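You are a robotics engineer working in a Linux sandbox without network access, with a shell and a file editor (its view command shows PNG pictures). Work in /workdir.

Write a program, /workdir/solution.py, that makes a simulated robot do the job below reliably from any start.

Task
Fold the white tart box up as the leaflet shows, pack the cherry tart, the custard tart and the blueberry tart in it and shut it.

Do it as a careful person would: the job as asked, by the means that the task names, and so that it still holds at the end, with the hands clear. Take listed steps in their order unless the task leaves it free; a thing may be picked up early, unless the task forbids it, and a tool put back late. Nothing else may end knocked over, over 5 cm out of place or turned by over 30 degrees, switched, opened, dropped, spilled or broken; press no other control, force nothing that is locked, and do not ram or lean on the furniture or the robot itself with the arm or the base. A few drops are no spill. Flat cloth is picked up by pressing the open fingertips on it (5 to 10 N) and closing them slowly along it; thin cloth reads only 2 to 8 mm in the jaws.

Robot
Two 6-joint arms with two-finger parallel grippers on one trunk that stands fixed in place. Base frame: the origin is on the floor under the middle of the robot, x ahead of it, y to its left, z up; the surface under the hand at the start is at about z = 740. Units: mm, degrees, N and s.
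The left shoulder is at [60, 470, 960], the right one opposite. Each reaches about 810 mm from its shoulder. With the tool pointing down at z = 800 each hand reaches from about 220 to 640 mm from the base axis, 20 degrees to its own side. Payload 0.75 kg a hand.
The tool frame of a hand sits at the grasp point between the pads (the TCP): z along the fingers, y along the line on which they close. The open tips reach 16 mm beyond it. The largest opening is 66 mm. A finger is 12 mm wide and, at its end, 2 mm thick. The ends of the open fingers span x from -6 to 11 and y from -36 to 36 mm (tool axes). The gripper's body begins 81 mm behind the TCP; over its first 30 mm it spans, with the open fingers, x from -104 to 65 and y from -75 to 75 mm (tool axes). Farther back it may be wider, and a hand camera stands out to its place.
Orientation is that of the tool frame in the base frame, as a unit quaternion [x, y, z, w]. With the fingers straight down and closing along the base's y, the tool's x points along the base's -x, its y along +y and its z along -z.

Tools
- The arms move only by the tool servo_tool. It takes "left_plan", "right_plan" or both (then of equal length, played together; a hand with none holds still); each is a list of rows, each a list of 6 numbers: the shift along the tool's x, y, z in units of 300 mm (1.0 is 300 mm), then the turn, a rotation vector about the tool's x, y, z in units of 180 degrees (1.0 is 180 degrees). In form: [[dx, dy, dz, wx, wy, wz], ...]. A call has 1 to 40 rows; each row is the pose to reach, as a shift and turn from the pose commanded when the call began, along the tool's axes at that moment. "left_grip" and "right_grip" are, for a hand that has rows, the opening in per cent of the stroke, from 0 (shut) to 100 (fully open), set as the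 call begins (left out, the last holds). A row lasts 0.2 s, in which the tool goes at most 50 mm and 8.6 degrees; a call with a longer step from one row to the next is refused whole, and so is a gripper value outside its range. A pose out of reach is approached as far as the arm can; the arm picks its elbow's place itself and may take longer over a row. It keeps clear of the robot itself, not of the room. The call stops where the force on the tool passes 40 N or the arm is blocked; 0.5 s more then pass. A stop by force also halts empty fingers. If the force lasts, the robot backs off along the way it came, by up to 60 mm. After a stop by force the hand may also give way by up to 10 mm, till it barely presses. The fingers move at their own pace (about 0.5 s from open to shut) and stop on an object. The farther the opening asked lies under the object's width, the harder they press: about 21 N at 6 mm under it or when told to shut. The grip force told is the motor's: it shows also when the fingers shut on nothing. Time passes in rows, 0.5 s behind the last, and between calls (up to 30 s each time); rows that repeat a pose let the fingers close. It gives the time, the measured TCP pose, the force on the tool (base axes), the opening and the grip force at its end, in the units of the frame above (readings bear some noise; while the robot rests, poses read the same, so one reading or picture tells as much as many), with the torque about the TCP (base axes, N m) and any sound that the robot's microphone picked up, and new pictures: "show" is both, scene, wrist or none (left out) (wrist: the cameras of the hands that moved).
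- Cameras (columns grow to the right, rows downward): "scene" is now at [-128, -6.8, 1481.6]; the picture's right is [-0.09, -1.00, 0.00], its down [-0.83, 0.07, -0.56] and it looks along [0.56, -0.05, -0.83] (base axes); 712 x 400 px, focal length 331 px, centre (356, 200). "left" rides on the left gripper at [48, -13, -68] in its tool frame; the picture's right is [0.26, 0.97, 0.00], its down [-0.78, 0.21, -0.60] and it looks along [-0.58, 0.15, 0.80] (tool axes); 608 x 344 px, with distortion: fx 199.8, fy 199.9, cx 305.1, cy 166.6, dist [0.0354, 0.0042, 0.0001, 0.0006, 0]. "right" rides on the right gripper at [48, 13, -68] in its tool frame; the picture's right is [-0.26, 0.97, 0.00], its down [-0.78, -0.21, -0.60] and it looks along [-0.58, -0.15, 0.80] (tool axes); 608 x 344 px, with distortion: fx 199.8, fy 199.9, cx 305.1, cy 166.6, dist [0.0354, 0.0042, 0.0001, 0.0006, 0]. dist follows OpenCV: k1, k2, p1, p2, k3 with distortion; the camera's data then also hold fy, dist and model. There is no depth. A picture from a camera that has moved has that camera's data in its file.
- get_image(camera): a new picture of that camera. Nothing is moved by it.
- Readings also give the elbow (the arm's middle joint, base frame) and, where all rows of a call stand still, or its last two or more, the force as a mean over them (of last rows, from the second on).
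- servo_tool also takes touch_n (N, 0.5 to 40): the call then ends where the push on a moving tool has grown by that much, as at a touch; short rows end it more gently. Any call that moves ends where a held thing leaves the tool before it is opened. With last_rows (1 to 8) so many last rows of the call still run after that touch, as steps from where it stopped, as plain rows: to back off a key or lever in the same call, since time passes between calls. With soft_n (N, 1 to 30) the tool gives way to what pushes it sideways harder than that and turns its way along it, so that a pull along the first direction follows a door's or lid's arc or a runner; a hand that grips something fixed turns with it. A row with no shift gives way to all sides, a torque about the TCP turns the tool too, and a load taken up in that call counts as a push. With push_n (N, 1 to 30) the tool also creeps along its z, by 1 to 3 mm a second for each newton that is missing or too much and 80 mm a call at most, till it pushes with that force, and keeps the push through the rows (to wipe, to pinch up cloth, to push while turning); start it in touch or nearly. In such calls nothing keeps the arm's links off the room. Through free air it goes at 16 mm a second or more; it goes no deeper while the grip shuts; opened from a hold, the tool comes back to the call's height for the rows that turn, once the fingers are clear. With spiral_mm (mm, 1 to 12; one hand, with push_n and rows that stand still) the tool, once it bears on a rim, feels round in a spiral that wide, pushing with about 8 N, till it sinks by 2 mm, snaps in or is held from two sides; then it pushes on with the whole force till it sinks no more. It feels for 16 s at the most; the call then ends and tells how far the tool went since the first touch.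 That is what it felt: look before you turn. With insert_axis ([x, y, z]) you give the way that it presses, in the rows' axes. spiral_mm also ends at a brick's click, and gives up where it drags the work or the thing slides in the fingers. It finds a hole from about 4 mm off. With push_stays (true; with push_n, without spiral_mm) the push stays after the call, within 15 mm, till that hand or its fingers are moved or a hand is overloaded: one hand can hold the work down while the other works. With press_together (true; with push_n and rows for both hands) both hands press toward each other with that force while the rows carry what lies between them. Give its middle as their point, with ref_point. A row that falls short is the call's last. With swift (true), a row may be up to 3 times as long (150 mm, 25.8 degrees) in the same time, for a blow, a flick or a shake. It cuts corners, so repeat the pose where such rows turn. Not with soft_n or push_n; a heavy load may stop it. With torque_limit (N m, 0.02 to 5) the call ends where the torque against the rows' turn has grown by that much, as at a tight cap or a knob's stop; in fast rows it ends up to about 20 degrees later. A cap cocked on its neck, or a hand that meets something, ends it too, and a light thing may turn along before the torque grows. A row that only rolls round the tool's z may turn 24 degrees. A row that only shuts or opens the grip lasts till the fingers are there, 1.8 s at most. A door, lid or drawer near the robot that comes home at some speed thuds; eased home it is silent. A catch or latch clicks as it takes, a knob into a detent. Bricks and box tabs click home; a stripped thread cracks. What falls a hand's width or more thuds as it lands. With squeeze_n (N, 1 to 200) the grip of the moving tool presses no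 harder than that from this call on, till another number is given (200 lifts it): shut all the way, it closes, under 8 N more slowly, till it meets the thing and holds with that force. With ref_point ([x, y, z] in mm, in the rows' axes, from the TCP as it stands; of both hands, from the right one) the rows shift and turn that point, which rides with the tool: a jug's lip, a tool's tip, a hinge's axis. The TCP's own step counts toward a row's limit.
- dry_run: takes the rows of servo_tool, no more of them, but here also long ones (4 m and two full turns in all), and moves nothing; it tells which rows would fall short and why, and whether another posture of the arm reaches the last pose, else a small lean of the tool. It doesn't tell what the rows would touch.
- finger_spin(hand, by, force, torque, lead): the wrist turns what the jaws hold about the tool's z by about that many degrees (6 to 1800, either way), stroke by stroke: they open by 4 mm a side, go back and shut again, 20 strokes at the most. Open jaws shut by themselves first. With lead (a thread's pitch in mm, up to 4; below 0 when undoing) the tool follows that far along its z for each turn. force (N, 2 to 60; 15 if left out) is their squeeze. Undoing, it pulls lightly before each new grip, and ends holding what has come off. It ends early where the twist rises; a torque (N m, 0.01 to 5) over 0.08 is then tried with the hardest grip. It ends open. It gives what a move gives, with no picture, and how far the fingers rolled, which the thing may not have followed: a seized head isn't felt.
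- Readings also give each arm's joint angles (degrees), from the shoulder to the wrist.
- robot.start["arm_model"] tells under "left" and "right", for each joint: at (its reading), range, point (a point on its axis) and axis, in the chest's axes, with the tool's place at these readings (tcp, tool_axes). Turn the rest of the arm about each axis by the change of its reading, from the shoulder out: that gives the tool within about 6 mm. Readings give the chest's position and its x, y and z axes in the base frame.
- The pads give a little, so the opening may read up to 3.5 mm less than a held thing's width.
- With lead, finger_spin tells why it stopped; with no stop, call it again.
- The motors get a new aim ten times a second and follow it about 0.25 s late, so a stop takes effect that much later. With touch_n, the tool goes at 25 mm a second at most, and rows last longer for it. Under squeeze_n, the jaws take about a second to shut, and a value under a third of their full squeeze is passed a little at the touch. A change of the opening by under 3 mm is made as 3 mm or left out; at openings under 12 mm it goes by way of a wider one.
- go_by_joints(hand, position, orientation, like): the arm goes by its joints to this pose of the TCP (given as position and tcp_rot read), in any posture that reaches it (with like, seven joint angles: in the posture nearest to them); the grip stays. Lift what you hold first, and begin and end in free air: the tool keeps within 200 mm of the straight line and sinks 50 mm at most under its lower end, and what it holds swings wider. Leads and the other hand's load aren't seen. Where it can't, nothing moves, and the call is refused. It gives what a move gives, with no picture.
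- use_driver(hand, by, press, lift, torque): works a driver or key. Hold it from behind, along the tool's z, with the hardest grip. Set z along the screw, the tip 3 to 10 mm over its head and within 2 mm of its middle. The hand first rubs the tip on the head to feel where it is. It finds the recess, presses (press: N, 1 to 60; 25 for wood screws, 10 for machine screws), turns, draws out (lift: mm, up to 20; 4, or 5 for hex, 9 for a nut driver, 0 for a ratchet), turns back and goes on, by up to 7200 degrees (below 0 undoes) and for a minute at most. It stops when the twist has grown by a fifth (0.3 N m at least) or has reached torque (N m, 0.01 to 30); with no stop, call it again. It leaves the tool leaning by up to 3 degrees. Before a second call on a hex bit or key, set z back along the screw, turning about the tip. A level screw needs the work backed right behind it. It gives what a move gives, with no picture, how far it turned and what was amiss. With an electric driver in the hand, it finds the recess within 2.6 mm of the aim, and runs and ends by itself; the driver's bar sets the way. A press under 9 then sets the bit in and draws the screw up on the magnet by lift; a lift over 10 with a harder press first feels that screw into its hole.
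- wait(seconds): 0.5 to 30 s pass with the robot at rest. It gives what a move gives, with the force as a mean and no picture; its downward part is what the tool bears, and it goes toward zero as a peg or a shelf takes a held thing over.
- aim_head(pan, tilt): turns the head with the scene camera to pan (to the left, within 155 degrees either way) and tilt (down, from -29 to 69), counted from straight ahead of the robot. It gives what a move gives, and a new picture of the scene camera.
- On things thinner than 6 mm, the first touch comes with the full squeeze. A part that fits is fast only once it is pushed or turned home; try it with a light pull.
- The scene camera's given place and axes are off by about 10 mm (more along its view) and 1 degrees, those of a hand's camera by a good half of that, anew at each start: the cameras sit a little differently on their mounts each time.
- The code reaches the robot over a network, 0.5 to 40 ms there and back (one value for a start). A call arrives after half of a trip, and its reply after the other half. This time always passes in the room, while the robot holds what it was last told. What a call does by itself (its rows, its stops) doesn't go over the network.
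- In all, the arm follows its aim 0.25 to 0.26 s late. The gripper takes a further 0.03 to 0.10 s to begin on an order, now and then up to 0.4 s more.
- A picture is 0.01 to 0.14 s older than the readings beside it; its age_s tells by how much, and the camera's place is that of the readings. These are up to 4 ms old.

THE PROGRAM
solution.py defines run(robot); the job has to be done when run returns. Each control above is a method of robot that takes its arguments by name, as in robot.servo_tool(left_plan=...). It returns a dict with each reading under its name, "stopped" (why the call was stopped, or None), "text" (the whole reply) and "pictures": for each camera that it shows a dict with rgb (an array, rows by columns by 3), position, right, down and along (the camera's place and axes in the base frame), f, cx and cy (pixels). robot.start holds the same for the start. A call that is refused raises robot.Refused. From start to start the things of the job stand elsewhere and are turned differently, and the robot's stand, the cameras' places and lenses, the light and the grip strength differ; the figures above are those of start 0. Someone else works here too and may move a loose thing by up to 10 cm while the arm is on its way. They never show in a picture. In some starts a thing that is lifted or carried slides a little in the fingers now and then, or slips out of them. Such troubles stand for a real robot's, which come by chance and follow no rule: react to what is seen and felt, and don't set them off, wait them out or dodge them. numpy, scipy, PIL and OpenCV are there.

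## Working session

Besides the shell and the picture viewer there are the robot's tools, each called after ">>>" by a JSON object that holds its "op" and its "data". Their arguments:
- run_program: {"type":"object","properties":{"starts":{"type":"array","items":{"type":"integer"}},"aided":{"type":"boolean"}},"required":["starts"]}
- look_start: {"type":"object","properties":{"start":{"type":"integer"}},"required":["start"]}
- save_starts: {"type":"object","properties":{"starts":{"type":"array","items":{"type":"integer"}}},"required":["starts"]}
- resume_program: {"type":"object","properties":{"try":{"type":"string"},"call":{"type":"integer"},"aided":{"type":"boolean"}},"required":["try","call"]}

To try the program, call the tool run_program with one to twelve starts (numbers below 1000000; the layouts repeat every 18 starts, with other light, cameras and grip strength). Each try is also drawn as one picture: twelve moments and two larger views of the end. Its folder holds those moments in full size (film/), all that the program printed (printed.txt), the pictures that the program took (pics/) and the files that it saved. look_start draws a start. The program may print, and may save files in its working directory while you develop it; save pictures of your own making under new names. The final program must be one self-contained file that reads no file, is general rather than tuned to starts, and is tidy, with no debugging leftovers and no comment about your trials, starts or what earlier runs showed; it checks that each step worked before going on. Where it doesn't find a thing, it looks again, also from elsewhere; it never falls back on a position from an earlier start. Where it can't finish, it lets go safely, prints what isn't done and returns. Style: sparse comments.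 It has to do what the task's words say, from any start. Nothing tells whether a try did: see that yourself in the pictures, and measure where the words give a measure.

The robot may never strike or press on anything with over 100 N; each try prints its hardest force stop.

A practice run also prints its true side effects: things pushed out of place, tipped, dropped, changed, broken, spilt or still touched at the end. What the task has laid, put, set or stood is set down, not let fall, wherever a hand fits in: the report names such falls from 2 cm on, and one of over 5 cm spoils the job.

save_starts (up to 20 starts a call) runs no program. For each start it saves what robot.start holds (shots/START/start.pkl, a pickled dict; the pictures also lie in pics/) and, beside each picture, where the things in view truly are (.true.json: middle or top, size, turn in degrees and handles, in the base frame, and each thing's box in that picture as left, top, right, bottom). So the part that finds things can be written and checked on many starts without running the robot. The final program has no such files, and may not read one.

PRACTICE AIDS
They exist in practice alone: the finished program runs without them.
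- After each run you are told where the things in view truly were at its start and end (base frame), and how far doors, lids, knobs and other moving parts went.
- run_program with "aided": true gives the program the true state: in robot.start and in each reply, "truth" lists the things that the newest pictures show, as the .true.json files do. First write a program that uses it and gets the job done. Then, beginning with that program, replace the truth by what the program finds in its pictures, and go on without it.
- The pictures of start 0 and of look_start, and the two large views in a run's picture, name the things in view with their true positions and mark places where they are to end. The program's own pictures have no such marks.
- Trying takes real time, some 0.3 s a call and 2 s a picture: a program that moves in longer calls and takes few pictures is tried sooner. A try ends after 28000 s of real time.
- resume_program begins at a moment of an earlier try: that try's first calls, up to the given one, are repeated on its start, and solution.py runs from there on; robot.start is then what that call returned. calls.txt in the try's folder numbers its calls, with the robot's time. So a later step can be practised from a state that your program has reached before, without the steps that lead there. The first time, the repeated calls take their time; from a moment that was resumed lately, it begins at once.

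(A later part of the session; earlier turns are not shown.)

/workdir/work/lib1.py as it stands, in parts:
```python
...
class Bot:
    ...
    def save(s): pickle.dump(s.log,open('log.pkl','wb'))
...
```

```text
truly, at the end (base frame, mm): white tart box middle [432.0, -20.0, 741.0], turned 7.0 degrees; white tart box wall top middle [442.0, -106.0, 795.0], turned to 81.9 degrees (shut 90.0, open 0.0); white tart box front wall middle [442.0, -109.0, 768.0], turned to 89.5 degrees (shut 90.0, open 0.0); white tart box inner wall middle [441.0, -102.0, 769.0], turned to 97.2 degrees (shut 90.0, open 0.0); white tart box back wall middle [421.0, 69.0, 768.0], turned to 87.8 degrees (shut 90.0, open 0.0)
truly, parts that move: white tart box left side turns from 90 (shut) to 0 (open) degrees: -0 at the start, -0 to 155.9 on the way, 89.6 at the end; white tart box left front ear turns from 90 (shut) to 0 (open) degrees: -0 at the start, -62.2 to 150 on the way, 89.6 at the end; white tart box left back ear turns from 90 (shut) to 0 (open) degrees: 0 at the start, -62.2 to 151.6 on the way, 90.4 at the end; white tart box front wall turns from 90 (shut) to 0 (open) degrees: -0 at the start, -0.1 to 90.7 on the way, 89.5 at the end; white tart box back wall turns from 90 (shut) to 0 (open) degrees: -0 at the start, -1.1 to 90.5 on the way, 87.8 at the end; white tart box wall top turns from 90 (shut) to 0 (open) degrees: -0 at the start, -0 to 97.7 on the way, 81.9 at the end; white tart box inner wall turns from 90 (shut) to 0 (open) degrees: -0 at the start, -0 to 109.8 on the way, 97.2 at the end; white tart box left lid wing turns from 90 (shut) to 0 (open) degrees: 0 at the start, 0 to 152.1 on the way, 90.6 at the end
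fold the near side: the left hand was stopped (stopped in row 2 (left hand): the force on the tool passed its limit at 46 N (the readings are from after the stop); the commanded pose is now the measured one)
The box is folded, packed and shut.

start 157: the program ran to its end; ended at 1385 s after 807 calls; force stops 1, the hardest at 40 N; side effects: none; picture: runs/099_start157/film.png
truly, at the start (base frame, mm): white tart box middle [418.0, 60.0, 741.0], turned 25.0 degrees; cherry tart middle [378.0, -217.0, 751.0], turned -174.0 degrees; white tart box inside top [418.0, 61.0, 743.0], turned 25.0 degrees; custard tart middle [378.0, -317.0, 751.0], turned -165.0 degrees; blueberry tart middle [603.0, -280.0, 751.0], turned 131.0 degrees; white tart box left side middle [318.0, 12.0, 741.0], turned to -0.0 degrees (shut 90.0, open 0.0); white tart box left back ear middle [269.0, 116.0, 741.0], turned to 0.0 degrees (shut 90.0, open 0.0); white tart box left front ear middle [368.0, -92.0, 741.0], turned to -0.0 degrees (shut 90.0, open 0.0); white tart box back wall middle [369.0, 164.0, 741.0], turned to -0.0 degrees (shut 90.0, open 0.0); white tart box front wall middle [468.0, -45.0, 741.0], turned to -0.0 degrees (shut 90.0, open 0.0); white tart box wall top middle [481.0, -72.0, 741.0], turned to -0.0 degrees (shut 90.0, open 0.0); white tart box right side middle [518.0, 107.0, 741.0], turned to -0.0 degrees (shut 90.0, open 0.0); white tart box inner wall middle [493.0, -99.0, 741.0], turned to -0.0 degrees (shut 90.0, open 0.0); white tart box right back ear middle [469.0, 211.0, 741.0], turned to 0.0 degrees (shut 90.0, open 0.0); white tart box right front ear middle [567.0, 3.0, 741.0], turned to -0.0 degrees (shut 90.0, open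 0.0); white tart box left lid wing middle [230.0, 224.0, 741.0], turned to 0.0 degrees (shut 90.0, open 0.0)
truly, at the end (base frame, mm): white tart box wall top middle [458.0, -103.0, 795.0], turned to 85.2 degrees (shut 90.0, open 0.0); white tart box front wall middle [459.0, -106.0, 768.0], turned to 89.5 degrees (shut 90.0, open 0.0); white tart box inner wall middle [457.0, -100.0, 769.0], turned to 94.0 degrees (shut 90.0, open 0.0); white tart box back wall middle [418.0, 68.0, 768.0], turned to 88.3 degrees (shut 90.0, open 0.0); white tart box left side middle [357.0, -38.0, 768.0], turned to 89.6 degrees (shut 90.0, open 0.0)
truly, parts that move: white tart box left side turns from 90 (shut) to 0 (open) degrees: -0 at the start, -0 to 156.8 on the way, 89.6 at the end; white tart box left back ear turns from 90 (shut) to 0 (open) degrees: 0 at the start, -65.1 to 148.6 on the way, 90.1 at the end; white tart box left front ear turns from 90 (shut) to 0 (open) degrees: -0 at the start, -65.1 to 149.8 on the way, 89.6 at the end; white tart box back wall turns from 90 (shut) to 0 (open) degrees: -0 at the start, -1.1 to 90.5 on the way, 88.3 at the end; white tart box front wall turns from 90 (shut) to 0 (open) degrees: -0 at the start, -0.1 to 90.8 on the way, 89.5 at the end; white tart box wall top turns from 90 (shut) to 0 (open) degrees: -0 at the start, -0 to 96.9 on the way, 85.2 at the end; white tart box right side turns from 90 (shut) to 0 (open) degrees: -0 at the start, -0 to 158.4 on the way, 90 at the end; white tart box inner wall turns from 90 (shut) to 0 (open) degrees: -0 at the start, -0 to 98.9 on the way, 94 at the end
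lock the front wall: the right hand was stopped (stopped in row 4 (left hand): the force on the tool passed its limit at 40 N (the readings are from after the stop); the commanded pose is now the measured one)
The box is folded, packed and shut.

start 158: the program ran to its end; ended at 1545 s after 843 calls; force stops 2, the hardest at 44 N; side effects: none; picture: runs/099_start158/film.png
truly, at the start (base frame, mm): white tart box middle [446.0, 53.0, 741.0], turned -29.0 degrees; cherry tart middle [426.0, -257.0, 751.0], turned 104.0 degrees; white tart box inside top [447.0, 54.0, 743.0], turned -29.0 degrees; custard tart middle [523.0, -220.0, 751.0], turned 117.0 degrees; blueberry tart middle [655.0, -172.0, 751.0], turned -50.0 degrees; white tart box left front ear middle [294.0, 5.0, 741.0], turned to -0.0 degrees (shut 90.0, open 0.0); white tart box inner wall middle [362.0, -101.0, 741.0], turned to -0.0 degrees (shut 90.0, open 0.0); white tart box left side middle [349.0, 106.0, 741.0], turned to -0.0 degrees (shut 90.0, open 0.0); white tart box wall top middle [376.0, -75.0, 741.0], turned to -0.0 degrees (shut 90.0, open 0.0); white tart box front wall middle [391.0, -49.0, 741.0], turned to -0.0 degrees (shut 90.0, open 0.0); white tart box right front ear middle [488.0, -101.0, 741.0], turned to -0.0 degrees (shut 90.0, open 0.0); white tart box left back ear middle [404.0, 207.0, 741.0], turned to 0.0 degrees (shut 90.0, open 0.0); white tart box back wall middle [502.0, 154.0, 741.0], turned to -0.0 degrees (shut 90.0, open 0.0); white tart box right side middle [543.0, 0.0, 741.0], turned to -0.0 degrees (shut 90.0, open 0.0); white tart box right back ear middle [598.0, 101.0, 741.0], turned to 0.0 degrees (shut 90.0,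 open 0.0)
truly, at the end (base frame, mm): white tart box middle [435.0, -18.0, 741.0], turned 13.0 degrees; white tart box wall top middle [454.0, -102.0, 795.0], turned to 80.7 degrees (shut 90.0, open 0.0); white tart box front wall middle [455.0, -105.0, 768.0], turned to 89.5 degrees (shut 90.0, open 0.0); white tart box inner wall middle [453.0, -98.0, 769.0], turned to 98.4 degrees (shut 90.0, open 0.0); white tart box back wall middle [416.0, 70.0, 768.0], turned to 87.8 degrees (shut 90.0, open 0.0)
truly, parts that move: white tart box left front ear turns from 90 (shut) to 0 (open) degrees: -0 at the start, -68.2 to 149.4 on the way, 89.6 at the end; white tart box inner wall turns from 90 (shut) to 0 (open) degrees: -0 at the start, -0.2 to 109.8 on the way, 98.4 at the end; white tart box left side turns from 90 (shut) to 0 (open) degrees: -0 at the start, -0 to 157.7 on the way, 90 at the end; white tart box wall top turns from 90 (shut) to 0 (open) degrees: -0 at the start, -0.2 to 97.7 on the way, 80.7 at the end; white tart box front wall turns from 90 (shut) to 0 (open) degrees: -0 at the start, -0.1 to 90.7 on the way, 89.5 at the end; white tart box right front ear turns from 90 (shut) to 0 (open) degrees: -0 at the start, -72.4 to 149.3 on the way, 89.6 at the end; white tart box left back ear turns from 90 (shut) to 0 (open) degrees: 0 at the start, -68.1 to 151.8 on the way, 90.1 at the end; white tart box back wall turns from 90 (shut) to 0 (open) degrees: -0 at the start, -1.1 to 90.5 on the way, 87.8 at the end
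fold the near side: the left hand was stopped (stopped in row 2 (left hand): the force on the tool passed its limit at 44 N (the readings are from after the stop); the commanded pose is now the measured one)
The box is folded, packed and shut.

start 159: the program ran to its end; ended at 1485 s after 842 calls; force stops 0; side effects: none; picture: runs/099_start159/film.png
truly, at the start (base frame, mm): white tart box middle [419.0, 229.0, 741.0], turned 44.0 degrees; cherry tart middle [678.0, -130.0, 751.0], turned -157.0 degrees; white tart box inside top [417.0, 230.0, 743.0], turned 44.0 degrees; custard tart middle [540.0, -129.0, 751.0], turned -22.0 degrees; blueberry tart middle [334.0, -10.0, 751.0], turned -121.0 degrees; white tart box left side middle [339.0, 153.0, 741.0], turned to -0.0 degrees (shut 90.0, open 0.0); white tart box left back ear middle [259.0, 236.0, 741.0], turned to 0.0 degrees (shut 90.0, open 0.0); white tart box back wall middle [339.0, 313.0, 741.0], turned to -0.0 degrees (shut 90.0, open 0.0); white tart box left front ear middle [418.0, 70.0, 741.0], turned to -0.0 degrees (shut 90.0, open 0.0); white tart box front wall middle [499.0, 145.0, 741.0], turned to -0.0 degrees (shut 90.0, open 0.0); white tart box wall top middle [519.0, 124.0, 741.0], turned to -0.0 degrees (shut 90.0, open 0.0); white tart box right side middle [499.0, 306.0, 741.0], turned to -0.0 degrees (shut 90.0, open 0.0); white tart box right back ear middle [419.0, 389.0, 741.0], turned to 0.0 degrees (shut 90.0, open 0.0); white tart box inner wall middle [540.0, 102.0, 741.0], turned to -0.0 degrees (shut 90.0, open 0.0); white tart box right front ear middle [578.0, 222.0, 741.0], turned to -0.0 degrees (shut 90.0, open 0.0); white tart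 box left lid wing middle [188.0, 326.0, 741.0], turned to 0.0 degrees (shut 90.0, open 0.0)
truly, at the end (base frame, mm): white tart box middle [411.0, -9.0, 741.0], turned 14.0 degrees; leaflet middle [577.0, 420.0, 873.0], turned -49.0 degrees; white tart box wall top middle [432.0, -92.0, 795.0], turned to 80.3 degrees (shut 90.0, open 0.0); white tart box front wall middle [433.0, -96.0, 768.0], turned to 89.6 degrees (shut 90.0, open 0.0); white tart box inner wall middle [431.0, -89.0, 769.0], turned to 98.9 degrees (shut 90.0, open 0.0); white tart box back wall middle [390.0, 79.0, 768.0], turned to 87.7 degrees (shut 90.0, open 0.0)
truly, parts that move: white tart box left side turns from 90 (shut) to 0 (open) degrees: -0 at the start, -0 to 158 on the way, 90.4 at the end; white tart box left back ear turns from 90 (shut) to 0 (open) degrees: 0 at the start, -69.1 to 150.1 on the way, 90.1 at the end; white tart box back wall turns from 90 (shut) to 0 (open) degrees: -0 at the start, -0.6 to 90.5 on the way, 87.7 at the end; white tart box left front ear turns from 90 (shut) to 0 (open) degrees: -0 at the start, -69.2 to 149.9 on the way, 89.6 at the end; white tart box front wall turns from 90 (shut) to 0 (open) degrees: -0 at the start, -0.1 to 90.5 on the way, 89.6 at the end; white tart box wall top turns from 90 (shut) to 0 (open) degrees: -0 at the start, -0 to 97.1 on the way, 80.3 at the end; white tart box right side turns from 90 (shut) to 0 (open) degrees: -0 at the start, -0 to 156.9 on the way, 90.2 at the end; white tart box right back ear turns from 90 (shut) to 0 (open) degrees: 0 at the start, -65.5 to 152.9 on the way, 90.3 at the end
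The box is folded, packed and shut.

start 160: the program ran to its end; ended at 1493 s after 854 calls; force stops 0; side effects: none; picture: runs/099_start160/film.png
truly, at the start (base frame, mm): white tart box middle [363.0, 350.0, 741.0], turned 70.0 degrees; cherry tart middle [478.0, 130.0, 751.0], turned -104.0 degrees; white tart box inside top [362.0, 350.0, 743.0], turned 70.0 degrees; custard tart middle [562.0, -8.0, 751.0], turned 80.0 degrees; blueberry tart middle [368.0, 55.0, 751.0], turned 75.0 degrees; white tart box left side middle [325.0, 246.0, 741.0], turned to -0.0 degrees (shut 90.0, open 0.0); white tart box back wall middle [255.0, 390.0, 741.0], turned to -0.0 degrees (shut 90.0, open 0.0); white tart box right side middle [401.0, 454.0, 741.0], turned to -0.0 degrees (shut 90.0, open 0.0); white tart box front wall middle [472.0, 310.0, 741.0], turned to -0.0 degrees (shut 90.0, open 0.0); white tart box left back ear middle [217.0, 286.0, 741.0], turned to 0.0 degrees (shut 90.0, open 0.0); white tart box left front ear middle [433.0, 207.0, 741.0], turned to -0.0 degrees (shut 90.0, open 0.0); white tart box wall top middle [500.0, 300.0, 741.0], turned to -0.0 degrees (shut 90.0, open 0.0); white tart box right back ear middle [293.0, 493.0, 741.0], turned to 0.0 degrees (shut 90.0, open 0.0); white tart box right front ear middle [509.0, 414.0, 741.0], turned to -0.0 degrees (shut 90.0, open 0.0); white tart box inner wall middle [528.0, 290.0, 741.0], turned to -0.0 degrees (shut 90.0, open 0.0); leaflet middle [573.0, 525.0, 873.0], turned -34.0 degrees
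truly, at the end (base frame, mm): white tart box middle [436.0, -13.0, 741.0], turned 13.0 degrees; leaflet middle [573.0, 525.0, 873.0], turned -34.0 degrees; white tart box wall top middle [455.0, -97.0, 795.0], turned to 80.8 degrees (shut 90.0, open 0.0); white tart box front wall middle [456.0, -100.0, 768.0], turned to 89.5 degrees (shut 90.0, open 0.0); white tart box inner wall middle [454.0, -93.0, 769.0], turned to 98.4 degrees (shut 90.0, open 0.0); white tart box back wall middle [415.0, 75.0, 768.0], turned to 87.8 degrees (shut 90.0, open 0.0)
truly, parts that move: white tart box left side turns from 90 (shut) to 0 (open) degrees: -0 at the start, -0 to 157.4 on the way, 90 at the end; white tart box back wall turns from 90 (shut) to 0 (open) degrees: -0 at the start, -0.9 to 90.5 on the way, 87.8 at the end; white tart box right side turns from 90 (shut) to 0 (open) degrees: -0 at the start, -0 to 158.5 on the way, 90 at the end; white tart box front wall turns from 90 (shut) to 0 (open) degrees: -0 at the start, -0.1 to 90.5 on the way, 89.5 at the end; white tart box left back ear turns from 90 (shut) to 0 (open) degrees: 0 at the start, -67.2 to 151.7 on the way, 90.6 at the end; white tart box left front ear turns from 90 (shut) to 0 (open) degrees: -0 at the start, -67.2 to 149.7 on the way, 89.6 at the end; white tart box wall top turns from 90 (shut) to 0 (open) degrees: -0 at the start, -0.6 to 97.5 on the way, 80.8 at the end; white tart box right back ear turns from 90 (shut) to 0 (open) degrees: 0 at the start, -70.5 to 151.8 on the way, 90.4 at the end
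The box is folded, packed and shut.

start 161: the program ran to its end; ended at 1534 s after 868 calls; force stops 0; side effects: none; picture: runs/099_start161/film.png
truly, at the start (base frame, mm): white tart box middle [316.0, 114.0, 741.0], turned 29.0 degrees; cherry tart middle [585.0, -11.0, 751.0], turned 19.0 degrees; white tart box inside top [316.0, 115.0, 743.0], turned 29.0 degrees; custard tart middle [464.0, -116.0, 751.0], turned 150.0 degrees; blueberry tart middle [536.0, 144.0, 751.0], turned -136.0 degrees; white tart box inner wall middle [400.0, -40.0, 741.0], turned to -0.0 degrees (shut 90.0, open 0.0); white tart box left front ear middle [274.0, -40.0, 741.0], turned to -0.0 degrees (shut 90.0, open 0.0); white tart box wall top middle [386.0, -14.0, 741.0], turned to -0.0 degrees (shut 90.0, open 0.0); white tart box front wall middle [372.0, 12.0, 741.0], turned to -0.0 degrees (shut 90.0, open 0.0); white tart box right side middle [414.0, 167.0, 741.0], turned to -0.0 degrees (shut 90.0, open 0.0); white tart box back wall middle [261.0, 216.0, 741.0], turned to -0.0 degrees (shut 90.0, open 0.0); white tart box right back ear middle [359.0, 268.0, 741.0], turned to 0.0 degrees (shut 90.0, open 0.0); white tart box left side middle [219.0, 61.0, 741.0], turned to -0.0 degrees (shut 90.0, open 0.0); white tart box right front ear middle [468.0, 66.0, 741.0], turned to -0.0 degrees (shut 90.0, open 0.0); white tart box lid middle [208.0, 313.0, 741.0], turned to 0.0 degrees (shut 90.0, open 0.0); white tart box right lid wing middle [295.0, 364.0, 741.0], turned to 0.0 degrees (shut 90.0, open 0.0)
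truly, at the end (base frame, mm): white tart box middle [437.0, -18.0, 741.0], turned 13.0 degrees; leaflet middle [533.0, 525.0, 873.0], turned -35.0 degrees; white tart box wall top middle [457.0, -102.0, 795.0], turned to 81.3 degrees (shut 90.0, open 0.0); white tart box front wall middle [458.0, -105.0, 768.0], turned to 89.5 degrees (shut 90.0, open 0.0); white tart box inner wall middle [456.0, -98.0, 769.0], turned to 97.8 degrees (shut 90.0, open 0.0); white tart box back wall middle [417.0, 70.0, 768.0], turned to 87.8 degrees (shut 90.0, open 0.0)
truly, parts that move: white tart box inner wall turns from 90 (shut) to 0 (open) degrees: -0 at the start, -0.1 to 100.7 on the way, 97.8 at the end; white tart box left front ear turns from 90 (shut) to 0 (open) degrees: -0 at the start, -69 to 149.4 on the way, 89.6 at the end; white tart box wall top turns from 90 (shut) to 0 (open) degrees: -0 at the start, -0 to 97.3 on the way, 81.3 at the end; white tart box front wall turns from 90 (shut) to 0 (open) degrees: -0 at the start, -0.1 to 90.6 on the way, 89.5 at the end; white tart box right side turns from 90 (shut) to 0 (open) degrees: -0 at the start, -0 to 157.8 on the way, 90.3 at the end; white tart box back wall turns from 90 (shut) to 0 (open) degrees: -0 at the start, -0.5 to 90.5 on the way, 87.8 at the end; white tart box right back ear turns from 90 (shut) to 0 (open) degrees: 0 at the start, -68.3 to 153.1 on the way, 91 at the end; white tart box left side turns from 90 (shut) to 0 (open) degrees: -0 at the start, -0 to 158 on the way, 91.1 at the end
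The box is folded, packed and shut.
```

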